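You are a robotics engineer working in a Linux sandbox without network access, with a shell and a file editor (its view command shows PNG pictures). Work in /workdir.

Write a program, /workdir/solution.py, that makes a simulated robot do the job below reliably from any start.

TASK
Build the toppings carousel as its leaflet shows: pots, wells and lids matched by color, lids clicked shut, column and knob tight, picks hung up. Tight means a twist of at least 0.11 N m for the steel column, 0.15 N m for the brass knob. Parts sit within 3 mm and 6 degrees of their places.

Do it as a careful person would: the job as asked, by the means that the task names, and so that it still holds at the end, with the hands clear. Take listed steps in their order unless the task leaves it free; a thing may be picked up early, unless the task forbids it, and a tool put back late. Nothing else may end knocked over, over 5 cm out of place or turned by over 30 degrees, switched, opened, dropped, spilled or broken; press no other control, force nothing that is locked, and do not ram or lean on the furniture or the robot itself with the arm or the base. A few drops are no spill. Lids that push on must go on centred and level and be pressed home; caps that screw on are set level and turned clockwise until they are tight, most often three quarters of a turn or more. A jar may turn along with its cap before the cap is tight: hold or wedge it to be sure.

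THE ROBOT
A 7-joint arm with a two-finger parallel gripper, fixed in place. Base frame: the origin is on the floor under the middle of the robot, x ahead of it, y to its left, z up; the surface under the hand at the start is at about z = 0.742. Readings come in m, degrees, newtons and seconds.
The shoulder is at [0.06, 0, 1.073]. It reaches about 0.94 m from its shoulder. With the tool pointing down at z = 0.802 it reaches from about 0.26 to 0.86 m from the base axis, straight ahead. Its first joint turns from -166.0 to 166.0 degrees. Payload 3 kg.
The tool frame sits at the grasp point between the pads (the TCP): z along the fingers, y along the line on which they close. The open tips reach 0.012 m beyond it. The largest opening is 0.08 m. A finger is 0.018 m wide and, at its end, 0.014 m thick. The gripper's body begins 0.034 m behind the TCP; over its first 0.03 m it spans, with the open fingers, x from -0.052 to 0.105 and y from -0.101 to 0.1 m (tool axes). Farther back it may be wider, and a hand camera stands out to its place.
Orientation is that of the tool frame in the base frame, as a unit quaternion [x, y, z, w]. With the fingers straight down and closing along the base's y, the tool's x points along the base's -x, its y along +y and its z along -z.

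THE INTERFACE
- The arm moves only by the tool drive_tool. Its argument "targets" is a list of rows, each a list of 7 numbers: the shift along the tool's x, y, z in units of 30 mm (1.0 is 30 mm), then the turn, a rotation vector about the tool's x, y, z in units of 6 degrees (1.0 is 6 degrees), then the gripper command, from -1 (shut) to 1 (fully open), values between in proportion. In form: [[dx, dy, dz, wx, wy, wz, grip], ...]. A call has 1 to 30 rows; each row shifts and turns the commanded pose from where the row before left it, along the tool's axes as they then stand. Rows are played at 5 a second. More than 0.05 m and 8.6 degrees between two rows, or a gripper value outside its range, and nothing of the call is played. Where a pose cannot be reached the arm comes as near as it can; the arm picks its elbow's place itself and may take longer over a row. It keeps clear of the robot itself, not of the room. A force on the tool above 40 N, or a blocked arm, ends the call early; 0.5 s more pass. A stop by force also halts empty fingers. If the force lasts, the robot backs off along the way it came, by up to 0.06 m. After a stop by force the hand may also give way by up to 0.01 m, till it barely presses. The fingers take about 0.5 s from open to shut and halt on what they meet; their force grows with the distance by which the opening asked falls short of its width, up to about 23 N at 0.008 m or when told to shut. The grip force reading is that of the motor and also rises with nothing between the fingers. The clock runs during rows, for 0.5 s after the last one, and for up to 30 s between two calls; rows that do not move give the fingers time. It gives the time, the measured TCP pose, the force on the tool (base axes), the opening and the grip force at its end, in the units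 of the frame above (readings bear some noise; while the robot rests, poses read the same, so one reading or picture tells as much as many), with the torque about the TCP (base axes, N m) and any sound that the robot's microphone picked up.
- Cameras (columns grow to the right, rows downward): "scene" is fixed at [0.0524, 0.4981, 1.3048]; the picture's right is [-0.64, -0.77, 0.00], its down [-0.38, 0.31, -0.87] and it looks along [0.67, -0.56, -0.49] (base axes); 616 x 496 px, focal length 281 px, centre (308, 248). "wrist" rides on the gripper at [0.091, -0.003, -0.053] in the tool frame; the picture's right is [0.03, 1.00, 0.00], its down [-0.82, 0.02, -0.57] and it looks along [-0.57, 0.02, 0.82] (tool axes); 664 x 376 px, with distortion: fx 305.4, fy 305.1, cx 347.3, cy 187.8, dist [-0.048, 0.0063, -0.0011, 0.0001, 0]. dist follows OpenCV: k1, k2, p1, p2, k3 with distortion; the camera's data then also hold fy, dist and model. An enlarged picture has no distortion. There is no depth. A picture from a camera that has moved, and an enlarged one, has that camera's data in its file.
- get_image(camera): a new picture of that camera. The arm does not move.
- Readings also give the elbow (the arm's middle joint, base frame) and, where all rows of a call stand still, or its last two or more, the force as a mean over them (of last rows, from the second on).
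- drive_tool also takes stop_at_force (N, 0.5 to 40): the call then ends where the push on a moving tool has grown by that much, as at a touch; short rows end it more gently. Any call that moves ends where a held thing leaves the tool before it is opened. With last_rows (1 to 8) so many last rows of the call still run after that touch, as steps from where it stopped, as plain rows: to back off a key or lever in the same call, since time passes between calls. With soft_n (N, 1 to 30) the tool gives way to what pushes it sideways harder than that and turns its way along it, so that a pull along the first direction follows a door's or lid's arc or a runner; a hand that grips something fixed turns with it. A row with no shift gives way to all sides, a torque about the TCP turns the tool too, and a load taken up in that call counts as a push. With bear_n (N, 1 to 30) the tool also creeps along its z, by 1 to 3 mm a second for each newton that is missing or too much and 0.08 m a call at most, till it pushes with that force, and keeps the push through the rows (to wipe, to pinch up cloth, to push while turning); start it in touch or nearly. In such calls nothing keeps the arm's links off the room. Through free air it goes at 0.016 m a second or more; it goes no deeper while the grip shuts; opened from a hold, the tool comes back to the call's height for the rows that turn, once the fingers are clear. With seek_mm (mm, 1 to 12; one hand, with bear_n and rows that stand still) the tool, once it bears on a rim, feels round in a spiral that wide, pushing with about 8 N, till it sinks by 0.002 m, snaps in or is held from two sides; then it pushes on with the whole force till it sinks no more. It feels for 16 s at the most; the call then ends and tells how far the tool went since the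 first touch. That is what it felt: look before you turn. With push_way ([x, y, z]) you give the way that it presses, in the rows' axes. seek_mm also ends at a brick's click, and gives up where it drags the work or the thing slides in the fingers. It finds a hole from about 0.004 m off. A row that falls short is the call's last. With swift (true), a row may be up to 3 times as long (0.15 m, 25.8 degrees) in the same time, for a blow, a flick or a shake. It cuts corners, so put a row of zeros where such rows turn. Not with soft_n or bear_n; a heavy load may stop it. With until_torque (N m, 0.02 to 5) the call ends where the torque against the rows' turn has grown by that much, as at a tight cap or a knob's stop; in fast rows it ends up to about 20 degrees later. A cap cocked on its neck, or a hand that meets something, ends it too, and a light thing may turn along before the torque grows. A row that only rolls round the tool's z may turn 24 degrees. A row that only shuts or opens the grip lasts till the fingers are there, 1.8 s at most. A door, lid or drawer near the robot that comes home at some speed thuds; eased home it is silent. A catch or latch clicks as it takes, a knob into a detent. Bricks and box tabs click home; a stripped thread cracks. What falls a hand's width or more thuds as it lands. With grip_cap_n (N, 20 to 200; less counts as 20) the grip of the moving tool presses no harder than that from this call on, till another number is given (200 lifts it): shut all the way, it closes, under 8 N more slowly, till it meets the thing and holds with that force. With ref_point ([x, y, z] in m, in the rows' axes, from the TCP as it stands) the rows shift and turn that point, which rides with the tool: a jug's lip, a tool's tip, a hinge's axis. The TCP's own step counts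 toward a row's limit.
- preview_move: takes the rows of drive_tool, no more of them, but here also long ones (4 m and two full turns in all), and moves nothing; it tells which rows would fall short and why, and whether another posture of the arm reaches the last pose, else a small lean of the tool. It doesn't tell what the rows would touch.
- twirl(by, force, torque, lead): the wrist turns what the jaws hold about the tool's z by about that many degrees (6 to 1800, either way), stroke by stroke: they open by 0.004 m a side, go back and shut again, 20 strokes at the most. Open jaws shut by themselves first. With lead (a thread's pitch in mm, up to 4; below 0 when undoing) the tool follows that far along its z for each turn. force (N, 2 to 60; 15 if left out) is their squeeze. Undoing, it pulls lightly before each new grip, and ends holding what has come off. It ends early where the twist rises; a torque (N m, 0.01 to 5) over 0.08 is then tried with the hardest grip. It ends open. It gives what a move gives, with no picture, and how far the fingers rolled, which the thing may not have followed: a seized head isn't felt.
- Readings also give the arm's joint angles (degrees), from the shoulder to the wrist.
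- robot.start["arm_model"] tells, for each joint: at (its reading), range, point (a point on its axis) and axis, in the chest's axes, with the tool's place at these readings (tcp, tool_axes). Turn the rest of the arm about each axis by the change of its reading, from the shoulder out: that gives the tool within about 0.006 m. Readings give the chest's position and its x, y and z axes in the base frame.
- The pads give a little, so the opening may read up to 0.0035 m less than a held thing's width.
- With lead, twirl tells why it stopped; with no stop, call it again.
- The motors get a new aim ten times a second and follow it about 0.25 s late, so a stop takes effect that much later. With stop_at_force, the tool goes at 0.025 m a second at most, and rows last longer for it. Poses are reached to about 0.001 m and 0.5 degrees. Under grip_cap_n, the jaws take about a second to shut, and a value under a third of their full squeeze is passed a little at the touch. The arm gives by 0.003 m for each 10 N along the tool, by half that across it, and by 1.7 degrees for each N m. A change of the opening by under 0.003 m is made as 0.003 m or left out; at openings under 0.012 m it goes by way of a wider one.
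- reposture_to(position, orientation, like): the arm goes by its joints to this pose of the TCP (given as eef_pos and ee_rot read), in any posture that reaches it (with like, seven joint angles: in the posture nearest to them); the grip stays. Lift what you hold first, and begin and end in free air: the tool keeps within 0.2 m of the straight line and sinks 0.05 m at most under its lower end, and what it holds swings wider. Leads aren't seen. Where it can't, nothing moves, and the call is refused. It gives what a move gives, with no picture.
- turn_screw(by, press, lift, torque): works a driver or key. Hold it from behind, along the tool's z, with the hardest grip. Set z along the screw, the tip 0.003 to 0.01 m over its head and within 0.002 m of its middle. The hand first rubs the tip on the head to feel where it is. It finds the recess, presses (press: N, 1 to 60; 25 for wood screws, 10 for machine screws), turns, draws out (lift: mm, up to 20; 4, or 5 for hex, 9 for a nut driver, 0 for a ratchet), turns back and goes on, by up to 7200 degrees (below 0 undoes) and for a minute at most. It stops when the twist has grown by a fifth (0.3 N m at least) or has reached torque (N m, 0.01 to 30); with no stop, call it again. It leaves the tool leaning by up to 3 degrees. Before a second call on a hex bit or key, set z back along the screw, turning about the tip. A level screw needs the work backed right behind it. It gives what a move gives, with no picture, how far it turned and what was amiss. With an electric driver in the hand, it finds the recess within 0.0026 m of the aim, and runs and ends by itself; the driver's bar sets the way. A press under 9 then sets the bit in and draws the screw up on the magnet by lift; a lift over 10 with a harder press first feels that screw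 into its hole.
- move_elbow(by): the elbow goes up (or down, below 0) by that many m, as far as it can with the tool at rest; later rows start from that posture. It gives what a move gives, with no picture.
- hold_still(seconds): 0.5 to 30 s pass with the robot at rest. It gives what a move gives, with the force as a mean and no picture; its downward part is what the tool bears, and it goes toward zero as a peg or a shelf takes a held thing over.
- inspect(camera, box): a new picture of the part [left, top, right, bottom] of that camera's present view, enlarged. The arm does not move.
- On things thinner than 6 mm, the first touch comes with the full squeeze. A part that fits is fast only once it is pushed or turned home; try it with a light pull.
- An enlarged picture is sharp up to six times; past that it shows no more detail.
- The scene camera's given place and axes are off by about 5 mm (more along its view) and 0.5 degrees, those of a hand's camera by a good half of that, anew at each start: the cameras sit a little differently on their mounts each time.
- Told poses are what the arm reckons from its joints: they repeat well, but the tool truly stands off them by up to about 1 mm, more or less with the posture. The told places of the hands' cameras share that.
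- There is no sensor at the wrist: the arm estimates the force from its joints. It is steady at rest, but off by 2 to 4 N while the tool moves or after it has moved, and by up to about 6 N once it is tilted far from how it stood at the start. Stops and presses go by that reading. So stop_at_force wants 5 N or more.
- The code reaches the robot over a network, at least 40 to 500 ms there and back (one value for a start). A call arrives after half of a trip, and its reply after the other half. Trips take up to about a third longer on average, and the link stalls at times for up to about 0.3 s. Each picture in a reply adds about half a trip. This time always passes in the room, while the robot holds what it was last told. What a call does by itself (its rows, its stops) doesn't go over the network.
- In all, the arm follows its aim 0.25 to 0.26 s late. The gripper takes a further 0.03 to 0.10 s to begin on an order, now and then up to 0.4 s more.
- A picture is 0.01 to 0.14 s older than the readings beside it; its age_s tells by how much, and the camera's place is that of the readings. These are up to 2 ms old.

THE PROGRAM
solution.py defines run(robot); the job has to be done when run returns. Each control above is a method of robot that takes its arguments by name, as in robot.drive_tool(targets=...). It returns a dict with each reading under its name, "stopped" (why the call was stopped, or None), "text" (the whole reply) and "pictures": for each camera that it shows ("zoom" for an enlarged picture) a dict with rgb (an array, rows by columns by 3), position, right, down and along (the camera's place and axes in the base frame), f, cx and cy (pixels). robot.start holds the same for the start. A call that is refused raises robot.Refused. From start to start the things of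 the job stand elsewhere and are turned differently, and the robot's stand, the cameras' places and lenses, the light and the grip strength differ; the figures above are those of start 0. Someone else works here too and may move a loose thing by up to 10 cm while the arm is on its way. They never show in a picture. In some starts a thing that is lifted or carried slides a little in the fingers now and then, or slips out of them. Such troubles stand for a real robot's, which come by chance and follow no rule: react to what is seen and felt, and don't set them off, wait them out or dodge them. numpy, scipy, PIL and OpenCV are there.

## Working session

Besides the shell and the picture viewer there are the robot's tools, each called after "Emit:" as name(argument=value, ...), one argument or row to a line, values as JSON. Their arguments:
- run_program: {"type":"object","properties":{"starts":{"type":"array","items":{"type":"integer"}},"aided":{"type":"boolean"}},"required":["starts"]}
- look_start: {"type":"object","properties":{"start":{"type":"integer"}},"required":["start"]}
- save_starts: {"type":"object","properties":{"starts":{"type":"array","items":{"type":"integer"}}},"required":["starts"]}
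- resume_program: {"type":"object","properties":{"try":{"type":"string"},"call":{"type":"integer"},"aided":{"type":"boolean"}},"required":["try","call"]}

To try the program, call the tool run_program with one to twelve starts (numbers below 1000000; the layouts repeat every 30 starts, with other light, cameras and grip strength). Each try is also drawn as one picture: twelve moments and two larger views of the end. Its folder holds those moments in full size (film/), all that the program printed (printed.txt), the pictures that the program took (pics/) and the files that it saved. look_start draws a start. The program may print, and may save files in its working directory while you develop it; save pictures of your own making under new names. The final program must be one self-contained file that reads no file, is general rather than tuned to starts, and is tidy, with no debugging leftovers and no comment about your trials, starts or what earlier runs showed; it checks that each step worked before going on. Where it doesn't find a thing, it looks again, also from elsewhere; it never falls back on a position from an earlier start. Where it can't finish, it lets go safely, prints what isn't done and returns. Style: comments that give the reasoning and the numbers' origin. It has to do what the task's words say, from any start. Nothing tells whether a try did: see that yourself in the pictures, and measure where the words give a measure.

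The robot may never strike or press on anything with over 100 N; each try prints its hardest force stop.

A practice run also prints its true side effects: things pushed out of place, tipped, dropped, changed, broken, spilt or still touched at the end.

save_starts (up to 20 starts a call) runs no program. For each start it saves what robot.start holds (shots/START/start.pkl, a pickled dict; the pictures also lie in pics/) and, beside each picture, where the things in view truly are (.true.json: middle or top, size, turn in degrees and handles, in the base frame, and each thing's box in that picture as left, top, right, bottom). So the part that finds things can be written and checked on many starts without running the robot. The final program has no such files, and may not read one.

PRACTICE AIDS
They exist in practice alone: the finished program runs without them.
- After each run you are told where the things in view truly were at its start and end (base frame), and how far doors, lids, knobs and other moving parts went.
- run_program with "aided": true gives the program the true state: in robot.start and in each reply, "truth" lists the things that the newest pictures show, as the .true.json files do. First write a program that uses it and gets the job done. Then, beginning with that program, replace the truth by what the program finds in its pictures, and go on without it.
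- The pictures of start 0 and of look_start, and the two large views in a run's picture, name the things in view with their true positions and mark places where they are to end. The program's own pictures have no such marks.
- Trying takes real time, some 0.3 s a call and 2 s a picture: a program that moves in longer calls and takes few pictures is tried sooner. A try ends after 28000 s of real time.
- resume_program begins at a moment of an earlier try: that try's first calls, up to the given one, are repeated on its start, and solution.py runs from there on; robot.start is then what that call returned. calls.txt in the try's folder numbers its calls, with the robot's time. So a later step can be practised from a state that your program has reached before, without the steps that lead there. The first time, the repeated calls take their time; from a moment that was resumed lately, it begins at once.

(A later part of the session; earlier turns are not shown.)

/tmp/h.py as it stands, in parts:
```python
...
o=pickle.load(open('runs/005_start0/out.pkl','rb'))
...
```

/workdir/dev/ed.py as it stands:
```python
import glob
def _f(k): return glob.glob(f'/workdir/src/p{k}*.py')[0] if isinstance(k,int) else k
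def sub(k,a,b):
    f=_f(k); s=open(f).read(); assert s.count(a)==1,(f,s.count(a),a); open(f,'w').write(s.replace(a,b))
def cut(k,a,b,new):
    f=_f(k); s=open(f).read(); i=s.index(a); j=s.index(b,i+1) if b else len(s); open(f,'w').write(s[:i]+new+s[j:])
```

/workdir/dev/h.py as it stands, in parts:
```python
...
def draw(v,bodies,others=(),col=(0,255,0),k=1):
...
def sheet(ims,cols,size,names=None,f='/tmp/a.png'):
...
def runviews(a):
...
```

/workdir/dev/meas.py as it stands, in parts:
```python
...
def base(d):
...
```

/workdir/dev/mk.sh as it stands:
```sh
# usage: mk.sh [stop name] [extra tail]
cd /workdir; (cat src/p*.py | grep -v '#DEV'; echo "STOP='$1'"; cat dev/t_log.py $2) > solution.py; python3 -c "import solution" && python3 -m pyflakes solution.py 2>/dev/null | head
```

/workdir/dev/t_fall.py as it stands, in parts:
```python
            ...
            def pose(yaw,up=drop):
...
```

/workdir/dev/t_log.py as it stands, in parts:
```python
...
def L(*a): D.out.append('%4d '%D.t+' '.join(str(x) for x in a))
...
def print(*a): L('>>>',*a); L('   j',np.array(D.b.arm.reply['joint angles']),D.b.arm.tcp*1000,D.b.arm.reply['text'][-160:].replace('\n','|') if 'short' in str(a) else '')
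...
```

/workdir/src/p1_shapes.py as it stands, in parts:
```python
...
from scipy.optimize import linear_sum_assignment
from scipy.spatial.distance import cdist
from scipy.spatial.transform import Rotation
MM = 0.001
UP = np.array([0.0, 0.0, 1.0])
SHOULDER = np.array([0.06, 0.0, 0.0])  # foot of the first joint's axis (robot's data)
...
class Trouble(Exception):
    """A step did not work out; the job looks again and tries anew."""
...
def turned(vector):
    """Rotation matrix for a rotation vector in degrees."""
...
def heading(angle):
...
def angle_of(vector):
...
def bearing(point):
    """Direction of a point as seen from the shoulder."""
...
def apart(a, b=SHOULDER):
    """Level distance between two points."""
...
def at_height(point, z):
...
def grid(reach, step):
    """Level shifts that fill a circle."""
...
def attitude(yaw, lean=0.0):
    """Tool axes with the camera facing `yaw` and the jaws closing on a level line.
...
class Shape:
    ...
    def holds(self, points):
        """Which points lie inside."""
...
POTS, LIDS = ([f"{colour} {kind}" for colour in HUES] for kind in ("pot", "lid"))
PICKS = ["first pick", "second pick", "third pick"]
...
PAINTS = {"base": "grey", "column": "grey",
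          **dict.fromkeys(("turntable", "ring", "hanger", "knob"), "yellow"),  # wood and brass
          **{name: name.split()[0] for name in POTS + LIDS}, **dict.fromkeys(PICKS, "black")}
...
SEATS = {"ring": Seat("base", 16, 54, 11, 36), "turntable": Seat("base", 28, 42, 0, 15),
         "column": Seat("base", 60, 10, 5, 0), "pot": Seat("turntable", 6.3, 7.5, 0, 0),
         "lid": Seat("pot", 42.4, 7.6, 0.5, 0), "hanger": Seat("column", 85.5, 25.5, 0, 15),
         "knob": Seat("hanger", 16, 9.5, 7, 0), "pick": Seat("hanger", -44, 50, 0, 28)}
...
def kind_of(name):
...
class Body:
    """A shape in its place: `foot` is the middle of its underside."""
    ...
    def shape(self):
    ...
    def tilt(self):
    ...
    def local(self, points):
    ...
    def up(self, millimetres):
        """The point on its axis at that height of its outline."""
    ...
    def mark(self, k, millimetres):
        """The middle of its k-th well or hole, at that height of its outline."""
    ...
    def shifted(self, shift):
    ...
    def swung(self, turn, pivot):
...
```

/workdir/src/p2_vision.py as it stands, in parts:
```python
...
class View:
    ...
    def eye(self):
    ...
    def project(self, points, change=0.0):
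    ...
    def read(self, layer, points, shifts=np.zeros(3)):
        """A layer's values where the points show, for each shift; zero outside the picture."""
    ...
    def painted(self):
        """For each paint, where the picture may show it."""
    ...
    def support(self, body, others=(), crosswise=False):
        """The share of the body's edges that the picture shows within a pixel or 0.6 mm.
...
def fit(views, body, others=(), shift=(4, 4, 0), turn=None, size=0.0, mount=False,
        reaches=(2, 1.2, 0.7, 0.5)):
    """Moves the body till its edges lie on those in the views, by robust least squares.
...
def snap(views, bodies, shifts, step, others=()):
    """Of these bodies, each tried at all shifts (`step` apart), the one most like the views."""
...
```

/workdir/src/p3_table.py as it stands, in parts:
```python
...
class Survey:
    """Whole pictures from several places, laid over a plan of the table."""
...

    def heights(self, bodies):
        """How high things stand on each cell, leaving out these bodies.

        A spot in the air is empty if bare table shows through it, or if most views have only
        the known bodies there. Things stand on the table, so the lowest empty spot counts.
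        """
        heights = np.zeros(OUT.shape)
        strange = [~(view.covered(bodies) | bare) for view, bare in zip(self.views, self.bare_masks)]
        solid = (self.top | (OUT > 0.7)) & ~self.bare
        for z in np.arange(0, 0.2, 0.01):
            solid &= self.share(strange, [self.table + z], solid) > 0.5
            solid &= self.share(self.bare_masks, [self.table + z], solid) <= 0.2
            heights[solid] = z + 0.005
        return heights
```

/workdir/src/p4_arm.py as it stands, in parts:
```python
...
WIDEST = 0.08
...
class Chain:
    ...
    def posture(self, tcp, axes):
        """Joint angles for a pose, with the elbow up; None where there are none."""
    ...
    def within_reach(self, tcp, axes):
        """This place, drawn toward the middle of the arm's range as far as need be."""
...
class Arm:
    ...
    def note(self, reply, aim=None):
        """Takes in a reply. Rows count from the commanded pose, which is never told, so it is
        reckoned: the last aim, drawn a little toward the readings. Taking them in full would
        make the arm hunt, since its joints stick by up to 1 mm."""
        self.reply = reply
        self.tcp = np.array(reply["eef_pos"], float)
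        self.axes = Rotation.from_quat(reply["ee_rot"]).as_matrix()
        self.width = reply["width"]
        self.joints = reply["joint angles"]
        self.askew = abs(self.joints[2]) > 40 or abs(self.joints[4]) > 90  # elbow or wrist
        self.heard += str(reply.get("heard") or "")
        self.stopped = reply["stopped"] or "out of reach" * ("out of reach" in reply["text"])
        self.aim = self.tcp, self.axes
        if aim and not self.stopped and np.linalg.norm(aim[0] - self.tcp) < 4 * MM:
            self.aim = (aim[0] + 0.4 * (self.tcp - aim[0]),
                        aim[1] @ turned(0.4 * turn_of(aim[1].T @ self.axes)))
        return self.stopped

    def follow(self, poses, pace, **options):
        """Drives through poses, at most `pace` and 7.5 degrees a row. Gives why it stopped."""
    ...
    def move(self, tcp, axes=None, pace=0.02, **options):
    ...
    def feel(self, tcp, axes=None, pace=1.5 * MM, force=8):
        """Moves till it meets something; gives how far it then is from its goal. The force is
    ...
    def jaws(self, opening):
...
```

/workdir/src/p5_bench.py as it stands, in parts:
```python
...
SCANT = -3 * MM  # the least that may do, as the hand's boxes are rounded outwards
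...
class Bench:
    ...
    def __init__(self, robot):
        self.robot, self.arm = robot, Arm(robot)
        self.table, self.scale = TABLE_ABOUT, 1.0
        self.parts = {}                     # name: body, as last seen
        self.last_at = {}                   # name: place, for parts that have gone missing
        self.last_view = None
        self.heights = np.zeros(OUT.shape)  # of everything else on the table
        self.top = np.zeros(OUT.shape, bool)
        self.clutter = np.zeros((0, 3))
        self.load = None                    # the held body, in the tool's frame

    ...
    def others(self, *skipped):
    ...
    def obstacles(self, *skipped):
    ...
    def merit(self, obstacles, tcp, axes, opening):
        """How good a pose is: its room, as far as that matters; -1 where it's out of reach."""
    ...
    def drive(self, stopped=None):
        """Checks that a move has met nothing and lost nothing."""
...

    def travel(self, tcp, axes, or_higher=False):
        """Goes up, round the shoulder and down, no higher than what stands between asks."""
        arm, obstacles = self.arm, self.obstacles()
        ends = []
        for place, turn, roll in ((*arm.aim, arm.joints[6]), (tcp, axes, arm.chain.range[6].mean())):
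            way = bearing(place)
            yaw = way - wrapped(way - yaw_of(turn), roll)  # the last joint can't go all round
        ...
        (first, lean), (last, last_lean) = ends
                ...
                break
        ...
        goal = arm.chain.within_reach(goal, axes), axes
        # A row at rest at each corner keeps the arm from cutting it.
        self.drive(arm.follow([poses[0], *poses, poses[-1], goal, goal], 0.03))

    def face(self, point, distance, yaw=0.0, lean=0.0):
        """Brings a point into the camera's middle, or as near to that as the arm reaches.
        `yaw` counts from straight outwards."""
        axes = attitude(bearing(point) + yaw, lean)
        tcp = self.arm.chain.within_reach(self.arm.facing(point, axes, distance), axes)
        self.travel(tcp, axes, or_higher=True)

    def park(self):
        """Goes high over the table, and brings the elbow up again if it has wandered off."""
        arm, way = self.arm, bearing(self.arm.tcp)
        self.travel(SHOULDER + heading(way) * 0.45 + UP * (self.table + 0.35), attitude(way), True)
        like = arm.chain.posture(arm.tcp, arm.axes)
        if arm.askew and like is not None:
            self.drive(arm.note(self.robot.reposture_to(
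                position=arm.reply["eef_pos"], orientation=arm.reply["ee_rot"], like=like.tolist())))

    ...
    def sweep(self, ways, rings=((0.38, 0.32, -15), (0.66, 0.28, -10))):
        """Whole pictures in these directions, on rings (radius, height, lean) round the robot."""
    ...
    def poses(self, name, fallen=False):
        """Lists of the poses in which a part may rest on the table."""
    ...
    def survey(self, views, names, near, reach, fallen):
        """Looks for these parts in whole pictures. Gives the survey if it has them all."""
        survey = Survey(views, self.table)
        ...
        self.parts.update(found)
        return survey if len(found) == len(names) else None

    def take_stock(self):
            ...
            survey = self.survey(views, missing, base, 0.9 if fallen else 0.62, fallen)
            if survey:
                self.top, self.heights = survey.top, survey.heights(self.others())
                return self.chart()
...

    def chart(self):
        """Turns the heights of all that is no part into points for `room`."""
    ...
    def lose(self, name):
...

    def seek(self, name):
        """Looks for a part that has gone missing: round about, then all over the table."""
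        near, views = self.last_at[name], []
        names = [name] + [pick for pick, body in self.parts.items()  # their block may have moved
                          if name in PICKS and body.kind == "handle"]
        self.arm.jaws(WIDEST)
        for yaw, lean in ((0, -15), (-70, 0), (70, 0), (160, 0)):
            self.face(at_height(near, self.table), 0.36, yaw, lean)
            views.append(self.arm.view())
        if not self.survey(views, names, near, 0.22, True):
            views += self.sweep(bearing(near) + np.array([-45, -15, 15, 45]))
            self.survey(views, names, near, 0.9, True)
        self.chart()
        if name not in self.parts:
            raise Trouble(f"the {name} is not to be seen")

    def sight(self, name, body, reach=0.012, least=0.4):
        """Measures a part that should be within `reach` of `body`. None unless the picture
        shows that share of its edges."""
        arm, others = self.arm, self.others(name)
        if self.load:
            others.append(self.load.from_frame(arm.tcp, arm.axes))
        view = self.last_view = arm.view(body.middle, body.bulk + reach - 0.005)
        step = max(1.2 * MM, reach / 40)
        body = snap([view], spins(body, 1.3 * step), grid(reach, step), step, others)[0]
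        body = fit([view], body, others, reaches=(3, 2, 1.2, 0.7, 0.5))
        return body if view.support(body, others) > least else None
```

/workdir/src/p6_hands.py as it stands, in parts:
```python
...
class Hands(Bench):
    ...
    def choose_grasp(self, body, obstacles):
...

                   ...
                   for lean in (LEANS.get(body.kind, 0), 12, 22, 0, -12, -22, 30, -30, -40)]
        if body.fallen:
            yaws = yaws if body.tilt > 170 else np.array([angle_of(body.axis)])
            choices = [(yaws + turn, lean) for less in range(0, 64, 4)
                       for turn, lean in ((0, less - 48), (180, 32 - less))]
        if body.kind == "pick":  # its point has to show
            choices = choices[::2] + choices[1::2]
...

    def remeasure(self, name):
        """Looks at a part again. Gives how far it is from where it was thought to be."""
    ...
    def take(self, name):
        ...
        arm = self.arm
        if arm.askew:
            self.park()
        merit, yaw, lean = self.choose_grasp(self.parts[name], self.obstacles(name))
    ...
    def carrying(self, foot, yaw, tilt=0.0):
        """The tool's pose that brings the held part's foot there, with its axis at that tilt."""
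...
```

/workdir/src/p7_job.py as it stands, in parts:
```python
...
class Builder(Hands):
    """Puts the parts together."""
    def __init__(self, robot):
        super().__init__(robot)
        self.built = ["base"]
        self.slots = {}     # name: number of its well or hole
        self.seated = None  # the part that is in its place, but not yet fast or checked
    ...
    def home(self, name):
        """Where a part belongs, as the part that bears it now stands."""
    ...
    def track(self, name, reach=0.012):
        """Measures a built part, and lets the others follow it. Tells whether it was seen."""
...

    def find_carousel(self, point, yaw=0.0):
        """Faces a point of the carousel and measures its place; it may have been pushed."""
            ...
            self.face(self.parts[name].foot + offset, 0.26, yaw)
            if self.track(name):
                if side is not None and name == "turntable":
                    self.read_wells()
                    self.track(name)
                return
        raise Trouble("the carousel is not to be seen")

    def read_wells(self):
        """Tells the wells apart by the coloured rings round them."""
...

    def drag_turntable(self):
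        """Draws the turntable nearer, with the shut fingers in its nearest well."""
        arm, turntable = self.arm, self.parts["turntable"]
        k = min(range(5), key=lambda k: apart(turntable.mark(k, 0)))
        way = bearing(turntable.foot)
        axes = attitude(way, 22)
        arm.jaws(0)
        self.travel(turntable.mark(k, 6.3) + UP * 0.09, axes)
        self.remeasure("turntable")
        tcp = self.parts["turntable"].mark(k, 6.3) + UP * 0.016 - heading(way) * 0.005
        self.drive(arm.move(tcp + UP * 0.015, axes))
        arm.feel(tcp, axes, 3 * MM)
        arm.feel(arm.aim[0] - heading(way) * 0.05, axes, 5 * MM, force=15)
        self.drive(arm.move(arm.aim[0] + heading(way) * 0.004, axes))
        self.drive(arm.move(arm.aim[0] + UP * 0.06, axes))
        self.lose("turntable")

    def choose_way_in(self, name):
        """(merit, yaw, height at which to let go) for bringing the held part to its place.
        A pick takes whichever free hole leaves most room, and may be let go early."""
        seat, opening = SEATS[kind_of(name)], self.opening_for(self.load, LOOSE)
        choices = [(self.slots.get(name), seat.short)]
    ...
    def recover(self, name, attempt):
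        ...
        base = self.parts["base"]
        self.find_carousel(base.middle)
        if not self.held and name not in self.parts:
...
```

View /tmp/a.png

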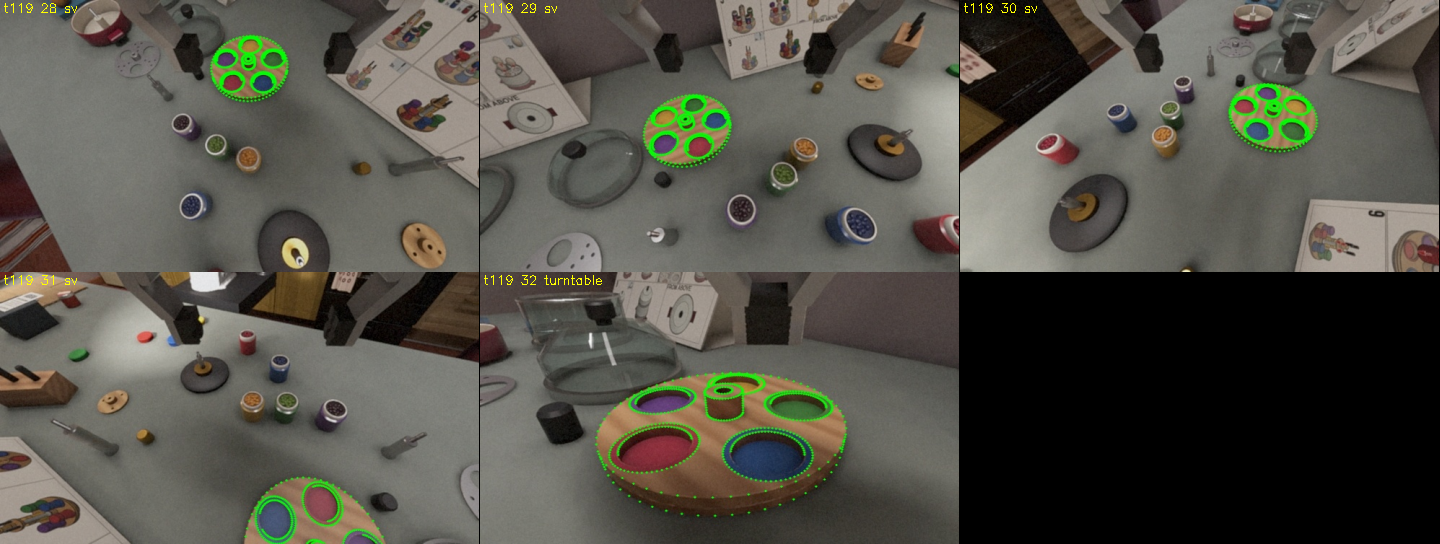

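```bash
cd /workdir && mkdir -p old/v3 && cp src/*.py old/v3/ && cat > /tmp/e.py <<'E'
exec(open('/workdir/dev/ed.py').read())
# --- posture
sub(4,'''        self.askew = abs(self.joints[2]) > 40 or abs(self.joints[4]) > 90  # elbow or wrist
''','''        # How far the elbow has wandered round the shoulder, or the wrist has turned over.
        self.askew = max(abs(self.joints[0] - bearing(self.tcp)), abs(self.joints[4]) - 45)
''')
sub(6,'''        if arm.askew:
''','''        if arm.askew > 45:
''')
sub(5,'''    def travel(self, tcp, axes, or_higher=False):
        """Goes up, round the shoulder and down, no higher than what stands between asks."""
''','''    def route(self, tcp, axes, or_higher):
        """Poses up, round the shoulder and down, no higher than what stands between asks."""
''')
sub(5,'''        # A row at rest at each corner keeps the arm from cutting it.
        self.drive(arm.follow([poses[0], *poses, poses[-1], goal, goal], 0.03))
''','''        # A row at rest at each corner keeps the arm from cutting it.
        return [poses[0], *poses, poses[-1], goal, goal]

    def travel(self, tcp, axes, or_higher=False):
        """Goes to a pose. Near the robot the elbow may whirl round; then it sets out anew."""
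        arm = self.arm
        stopped = arm.follow(self.route(tcp, axes, or_higher), 0.03)
        if stopped == "out of reach" or not stopped and arm.askew > 100:
            self.park()
            stopped = arm.follow(self.route(tcp, axes, or_higher), 0.03)
        self.drive(stopped)
''')
cut(5,'''        self.travel(SHOULDER + heading(way) * 0.45''','''            self.drive(arm.note(''','''        spot = SHOULDER + heading(way) * 0.6 + UP * (self.table + 0.35)  # the upper arm leans ahead
        self.drive(arm.follow(self.route(spot, attitude(way), True), 0.03))
        like = arm.chain.posture(arm.tcp, arm.axes)
        if arm.askew > 20 and like is not None:
''')
# --- fallen grasp
cut(6,'''        if body.fallen:
            yaws = yaws if''','''        if body.kind == "pick":  # its''','''        if body.fallen:  # the jaws may come a little askew, as they set it square
            choices = [(yaws if body.tilt > 170 else [angle_of(body.axis) + turn + skew], lean)
                       for skew in (0, 9, -9, 18, -18)[:1 if body.tilt > 170 else 5]
                       for less in range(0, 84, 4)
                       for turn, lean in ((0, less - 48), (180, 32 - less))]
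''')
cut(7,'''    def drag_turntable(self):''','''    def choose_way_in''','''    def drag_turntable(self):
        """Draws the turntable nearer, with the shut fingers at the near wall of a well."""
        def hook():
            well = min((self.parts["turntable"].mark(k, 6.3) for k in range(5)), key=apart)
            return arm.chain.within_reach(well + UP * 0.016 + back * 0.011, axes)

        arm, way = self.arm, bearing(self.parts["turntable"].foot) + 180
        back, axes = heading(way), attitude(way, -45)  # the lean with the longest reach
        if min(self.merit(self.obstacles("turntable"), hook() + back * pull, axes, 0)
               for pull in (0, 0.025, 0.05)) < SCANT:
            raise Trouble("no room to draw the turntable nearer")
        arm.jaws(0)
        self.travel(hook() + UP * 0.09, axes)
        self.remeasure("turntable")
        self.drive(arm.move(hook() + UP * 0.015, axes))
        arm.feel(hook(), axes, 3 * MM)
        arm.feel(arm.aim[0] + back * 0.05, axes, 5 * MM, force=15)
        self.drive(arm.move(arm.aim[0] + UP * 0.06, axes))
        self.lose("turntable")

''')
# --- parts that rest on others
sub(1,'from scipy.spatial.distance import cdist','from scipy.spatial import KDTree\nfrom scipy.spatial.distance import cdist')
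sub(3,'''    def heights(self, bodies):''','''    def perched(self, body, paint, near, known):
        """(score, body) for the best match of a part that rests on known ones, at any tilt."""
        step = 3 * MM
        spots = (grid(0.16, step)[:, None] + at_height(near, self.table)
                 + np.outer(np.arange(step, 0.18, step), UP)).reshape(-1, 3)
        skin = KDTree(np.vstack([other.skin for other in known]))
        gaps = skin.query(spots, distance_upper_bound=body.bulk)[0]
        least = min(body.radius, body.height / 2) - step
        spots = spots[(gaps > least) & (gaps < body.bulk) & (spots[:, 2] > self.table + least)]
        spots = spots[~np.any([other.shape.holds(other.local(spots)) for other in known], 0)]
        worn = np.mean([view.read(ndimage.binary_dilation(view.painted[paint], iterations=3), spots)
                        for view in self.views], 0)
        spots = spots[worn > 0.7]
        # Directions all over the ball, so close that no end of it is off by more than a step.
        rises = np.linspace(-1, 1, int(5 * (body.bulk / step) ** 2))
        turns = [turned(UP * 137.5 * k) @ turned([0, np.degrees(np.arccos(rise)), 0])
                 for k, rise in enumerate(rises)]
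        found = [(0.0, body)]
        blocks = np.unique(spots // 0.05, axis=0, return_inverse=True)[1].ravel()
        for block in np.argsort(-np.bincount(blocks))[:20]:  # within one, its outline looks alike
            middle = spots[blocks == block].mean(0)
            bodies = [body.swung(turn, body.middle).shifted(middle - body.middle) for turn in turns]
            guess = snap(self.views, bodies, spots[blocks == block] - middle, step)[0]
            guess = fit(self.views, guess, known, (3, 3, 3), (8, 8, 8), reaches=(3, 2, 1.5, 1))
            found.append((np.mean([view.support(guess, known) for view in self.views]), guess))
        self.offers = found  #DEV
        return max(found, key=lambda offer: offer[0])

    def heights(self, bodies):''')
E
python3 /tmp/e.py; cat > dev/t_perch.py <<'E'
exec(open('/workdir/dev/h.py').read())
ims=[]
for a in sys.argv[1:]:
    run,n,*nm=a.split(':'); V=[v for v in runviews(run) if int(n)<=v.n<int(n)+4]; name,near,table=V[0].extra
    known=V[0].others
    if nm: name=nm[0]
    S=Survey(V,table); t=time.time()
    s,b=S.perched(Body(kind_of(name),UP*table,np.eye(3),known[0].scale),PAINTS[name],near,known)
    print(a,name,'%.0fs'%(time.time()-t),'%.2f'%s,b.middle*1000,'tilt %.0f'%b.tilt,np.array(sorted(o[0] for o in S.offers)[::-1][:6]),len(S.offers),np.array([v.support(b,known) for v in V]))
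    for v in V:
        im=draw(v,[b],known,k=2); u,w=(np.array(im.shape[1::-1])-2*v.project(b.middle)).astype(int); ims.append(im[max(w-110,0):w+110,max(u-150,0):u+150])
sheet(ims,4,(300,220))
E
python3 dev/t_perch.py 025_start128:55 025_start114:13
```

```text
025_start128:55 green pot 32s 0.75 [369.23 349.59 796.82] tilt 74 [0.75 0.75 0.56 0.48 0.28 0.23] 14 [0.81 0.73 0.75 0.73]
025_start114:13 ring 25s 0.76 [425.68  65.42 743.24] tilt 175 [0.76 0.47 0.47 0.47 0.31 0.27] 21 [0.85 0.71 0.69 0.78]
```

```bash
cd /workdir && cat > /tmp/e.py <<'E'
exec(open('/workdir/dev/ed.py').read())
sub(3,'''        # Directions all over the ball, so close that no end of it is off by more than a step.
        rises = np.linspace(-1, 1, int(5 * (body.bulk / step) ** 2))
''','''        # Directions on a golden spiral, about 12 degrees apart. The ring has no upper side.
        rises = np.linspace(0 if body.kind == "ring" else -1, 1, 260)
''')
E
python3 /tmp/e.py; cat > /tmp/k.py <<'E'
exec(open('/workdir/dev/h.py').read())
for run in sys.argv[1:]:
    A=[v for v in runviews(run) if v.tag=='sv']
    for i in range(0,min(len(A),16),4):
        V=A[i:i+4]; name,near,table=V[0].extra; known=V[0].others; b=V[0].body
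        if b.kind=='base' : continue
        sup=np.array([v.support(b,known) for v in V]); t=time.time()
        s,g=Survey(V,table).perched(Body(kind_of(name),UP*table,np.eye(3),b.scale),PAINTS[name],near,known)
        print(run,V[0].n,name,'tilt %.0f'%b.tilt,sup,'perched %.2f d%.0f t%.0f %.0fs'%(s,1000*np.linalg.norm(g.middle-b.middle),g.tilt,time.time()-t),'nb',sorted((round(max(v.support(o,[k for k in known if k is not o]) for v in V),2),o.kind) for o in known if apart(o.middle,near)<.15)[:3],flush=True)
E
grep -l SURVEY runs/02[1-5]*/log.txt | cut -d/ -f2 | tr '\n' ' '; (python3 /tmp/k.py 023_start101 023_start102 025_start103 &  python3 /tmp/k.py 025_start122 025_start124 025_start114 025_start119; wait)
```

```text
021_start87 022_start87 023_start101 023_start102 023_start104 023_start108 023_start98 025_start103 025_start114 025_start119 025_start122 025_start124 025_start128 023_start101 127 purple lid tilt 0 [0.75 0.78 0.76 0.81] perched 0.00 d507 t0 0s nb []
025_start122 135 knob tilt 90 [0.73 0.58 0.6  0.49] perched 0.34 d228 t130 117s nb [(0.53, 'pot'), (0.67, 'lid'), (0.72, 'pot')]
023_start101 157 knob tilt 180 [0.78 0.74 0.22 0.78] perched 0.38 d181 t111 129s nb [(0.0, 'base'), (0.0, 'ring'), (0.44, 'pot')]
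023_start101 165 knob tilt 90 [0.43 0.37 0.7  0.49] perched 0.34 d153 t51 7s nb []
023_start102 82 purple pot tilt 90 [0.58 0.57 0.65 0.74] perched 0.29 d107 t32 22s nb [(0.86, 'pot')]
025_start103 116 purple lid tilt 0 [0.76 0.76 0.78 0.82] perched 0.00 d426 t0 1s nb []
025_start124 137 knob tilt 0 [0.85 0.82 0.72 0.89] perched 0.37 d161 t98 54s nb [(0.0, 'base'), (0.0, 'ring'), (0.53, 'pot')]
025_start114 5 ring tilt 0 [0.72 0.74 0.76 0.74] perched 0.49 d94 t35 20s nb [(0.79, 'hanger')]
025_start119 28 turntable tilt 0 [0.71 0.77 0.77 0.98] perched 0.21 d223 t106 58s nb []
```

```bash
cd /workdir && cat > /tmp/e.py <<'E'
exec(open('/workdir/dev/ed.py').read())
sub(5,'''        """Looks for these parts in whole pictures. Gives the survey if it has them all."""''','''        """Looks for these parts in whole pictures."""''')
sub(5,'''        return survey if len(found) == len(names) else None
''','''        return survey
''')
sub(5,'''            if survey:
                self.top''','''            if len(self.parts) == len(PAINTS):
                self.top''')
sub(5,'''        self.last_view = None
''','''        self.built = ["base"]               # names of those that are in their places
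        self.last_view = None
''')
sub(7,'''        self.built = ["base"]
''','')
cut(5,'''    def seek(self, name):''','''    def sight(''','''    def seek(self, name):
        """Looks for a missing part: round about, on top of the others, all over the table."""
        def shown(part):
            if part not in self.parts:
                return [0.0]
            return [view.support(self.parts[part], self.others(part)) for view in views]

        near, views = self.last_at[name], []
        self.arm.jaws(WIDEST)
        for yaw, lean in ((0, -15), (-70, 0), (70, 0), (160, 0)):
            self.face(at_height(near, self.table), 0.36, yaw, lean)
            views.append(self.arm.view())
        # A falling part may have shoved its neighbours, and picks move with their block.
        shoved = {other: body for other, body in self.parts.items() if other not in self.built
                  and apart(body.middle, near) < 0.15 and max(shown(other)) < 0.45}
        survey = self.survey(views, [name, *shoved], near, 0.22, True)
        self.parts = {**shoved, **self.parts}
        # Such views show 0.5 to 0.8 of a part's edges, and up to 0.5 of a false match's.
        sure = np.mean(shown(name))
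        if sure < 0.55:
            model = Body(kind_of(name), near, np.eye(3), self.scale)
            score, body = survey.perched(model, PAINTS[name], near, self.others(name))
            if score > max(0.55, sure + 0.1):
                self.parts[name] = body
        if name not in self.parts:
            views += self.sweep(bearing(near) + np.array([-45, -15, 15, 45]))
            self.survey(views, [name], near, 0.9, True)
        self.chart()
        if name not in self.parts:
            raise Trouble(f"the {name} is not to be seen")

''')
# wells are read anew after any mishap
sub(7,'''            if self.track(name):
                if side is not None and name == "turntable":
                    self.read_wells()
                    self.track(name)
                return
''','''            if self.track(name):
                if name == "turntable" and (upset or side is not None):  # it may have spun
                    self.read_wells()
                    self.track(name)
                return
''')
sub(7,'def find_carousel(self, point, yaw=0.0):','def find_carousel(self, point, yaw=0.0, upset=False):')
sub(7,'self.find_carousel(base.middle)','self.find_carousel(base.middle, upset=True)')
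E
python3 /tmp/e.py; grep -n 'DONE\|STOCK' runs/025_start124/log.txt | cut -c1-50 | tr '\n' ';'; cat dev/t_fall.py | head -30
```

```text
2:  81 STOCK call 40;18: 132 DONE ring call 69 j [ -4  16  20 119  -8  ;55: 200 DONE turntable call 114 j [ -4  14  20 120;81: 377 DONE column call 169 j [  4   6   8 117  -;99: 415 DONE red pot call 197 j [  4   1   8 132  ;117: 456 DONE blue pot call 228 j [-23  16  27 115;135: 495 DONE green pot call 257 j [ -24   42   42;153: 542 DONE yellow pot call 286 j [ 7 28 14 94 -;171: 574 DONE purple pot call 312 j [  7  16  16 1;193: 620 DONE red lid call 347 j [-23   0  34 131 ;217: 674 DONE blue lid call 388 j [-22   8  27 121;241: 728 DONE green lid call 428 j [-38  41  57  9;267: 792 DONE yellow lid call 474 j [ 41  28 -25  ;293: 849 DONE purple lid call 516 j [ 30   8  -8 1;314: 898 DONE hanger call 556 j [ 24   6  -8 111  ;364:1175 DONE knob call 660 j [ 31  14 -16  98   4;381:1226 DONE first pick call 689 j [ -10   28   2;398:1270 DONE second pick call 716 j [  -8   13   ;415:1317 DONE third pick call 747 j [ -1   4   9 1;
def _topple(b,name,flip=False,drop=0.004):
    kind=b.parts[name].kind; old=dict(LEANS); LEANS[kind]=30
    try: b.take(name)
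    finally: LEANS.clear(); LEANS.update(old)
    for k in range(1+flip):
        spot=next(b.free_spots(0.09)); L('NOTE','TOPPLE',name)
        for lean in range(-52,0,3):
            def pose(yaw,up=drop):
                ax=attitude(yaw,lean); return at_height(spot,b.table+up-(b.load.skin@ax[2]).min()),ax
            m,yaw=b.choose_yaw(pose,0.06,np.random.permutation(np.arange(0,360,30))[:3])
            if m>0: break
        b.travel(*pose(yaw,0.03)); b.arm.feel(*pose(yaw)); b.release(); b.lose(name)
        if flip and not k:
            b.seek(name); body=b.parts[name]
            if not 60<body.tilt<120: return
            f=b.choose_grasp; b.choose_grasp=lambda body,o:max((b.merit(o,*b.grasp_pose(body,angle_of(body.axis),l),0.06)>0,l) for l in(0,10,20,30)) and (1,angle_of(body.axis),28)
            try: b.take(name)
            finally: del b.choose_grasp
def _build(b):
    b.take_stock(); k=int(abs(b.parts['base'].foot[1])*1e6)
    for name,flip in FALLS:
        try: _topple(b,name,flip)
        except Trouble as e:
            print('topple failed',e); b.back_off()
        for attempt in range(4):
            try:
                if attempt: b.recover(name,attempt)
                if b.arm.askew: b.park()
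                b.choose_way_in=lambda n:(1,0,0)
```

```bash
cd /workdir && cat > dev/t_drop.py <<'E'

_rng=np.random.default_rng()
_DROPS=list(_rng.permutation(['ring','column',_rng.choice(POTS),_rng.choice(POTS),_rng.choice(LIDS),_rng.choice(LIDS),'hanger','knob',_rng.choice(PICKS)])[:4])
_lu=Builder.line_up
def _line(s,name):
    if name not in _DROPS: return _lu(s,name)
    _DROPS.remove(name); _,yaw,_=s.choose_way_in(name)
    p=s.route(*s.carrying(s.home(name).up(SEATS[kind_of(name)].mouth+45),yaw),False)
    k=_rng.integers(1,len(p)); s.arm.follow(p[:k],.03); o=s.arm.width+.01
    L('NOTE','DROP%d'%(1000*apart(s.arm.tcp,s.parts['base'].foot))); s.arm.jaws(o); s.arm.jaws(0); s.drive()
Builder.line_up=_line
E
bash dev/mk.sh "" dev/t_drop.py
```

```text
(no output)
```

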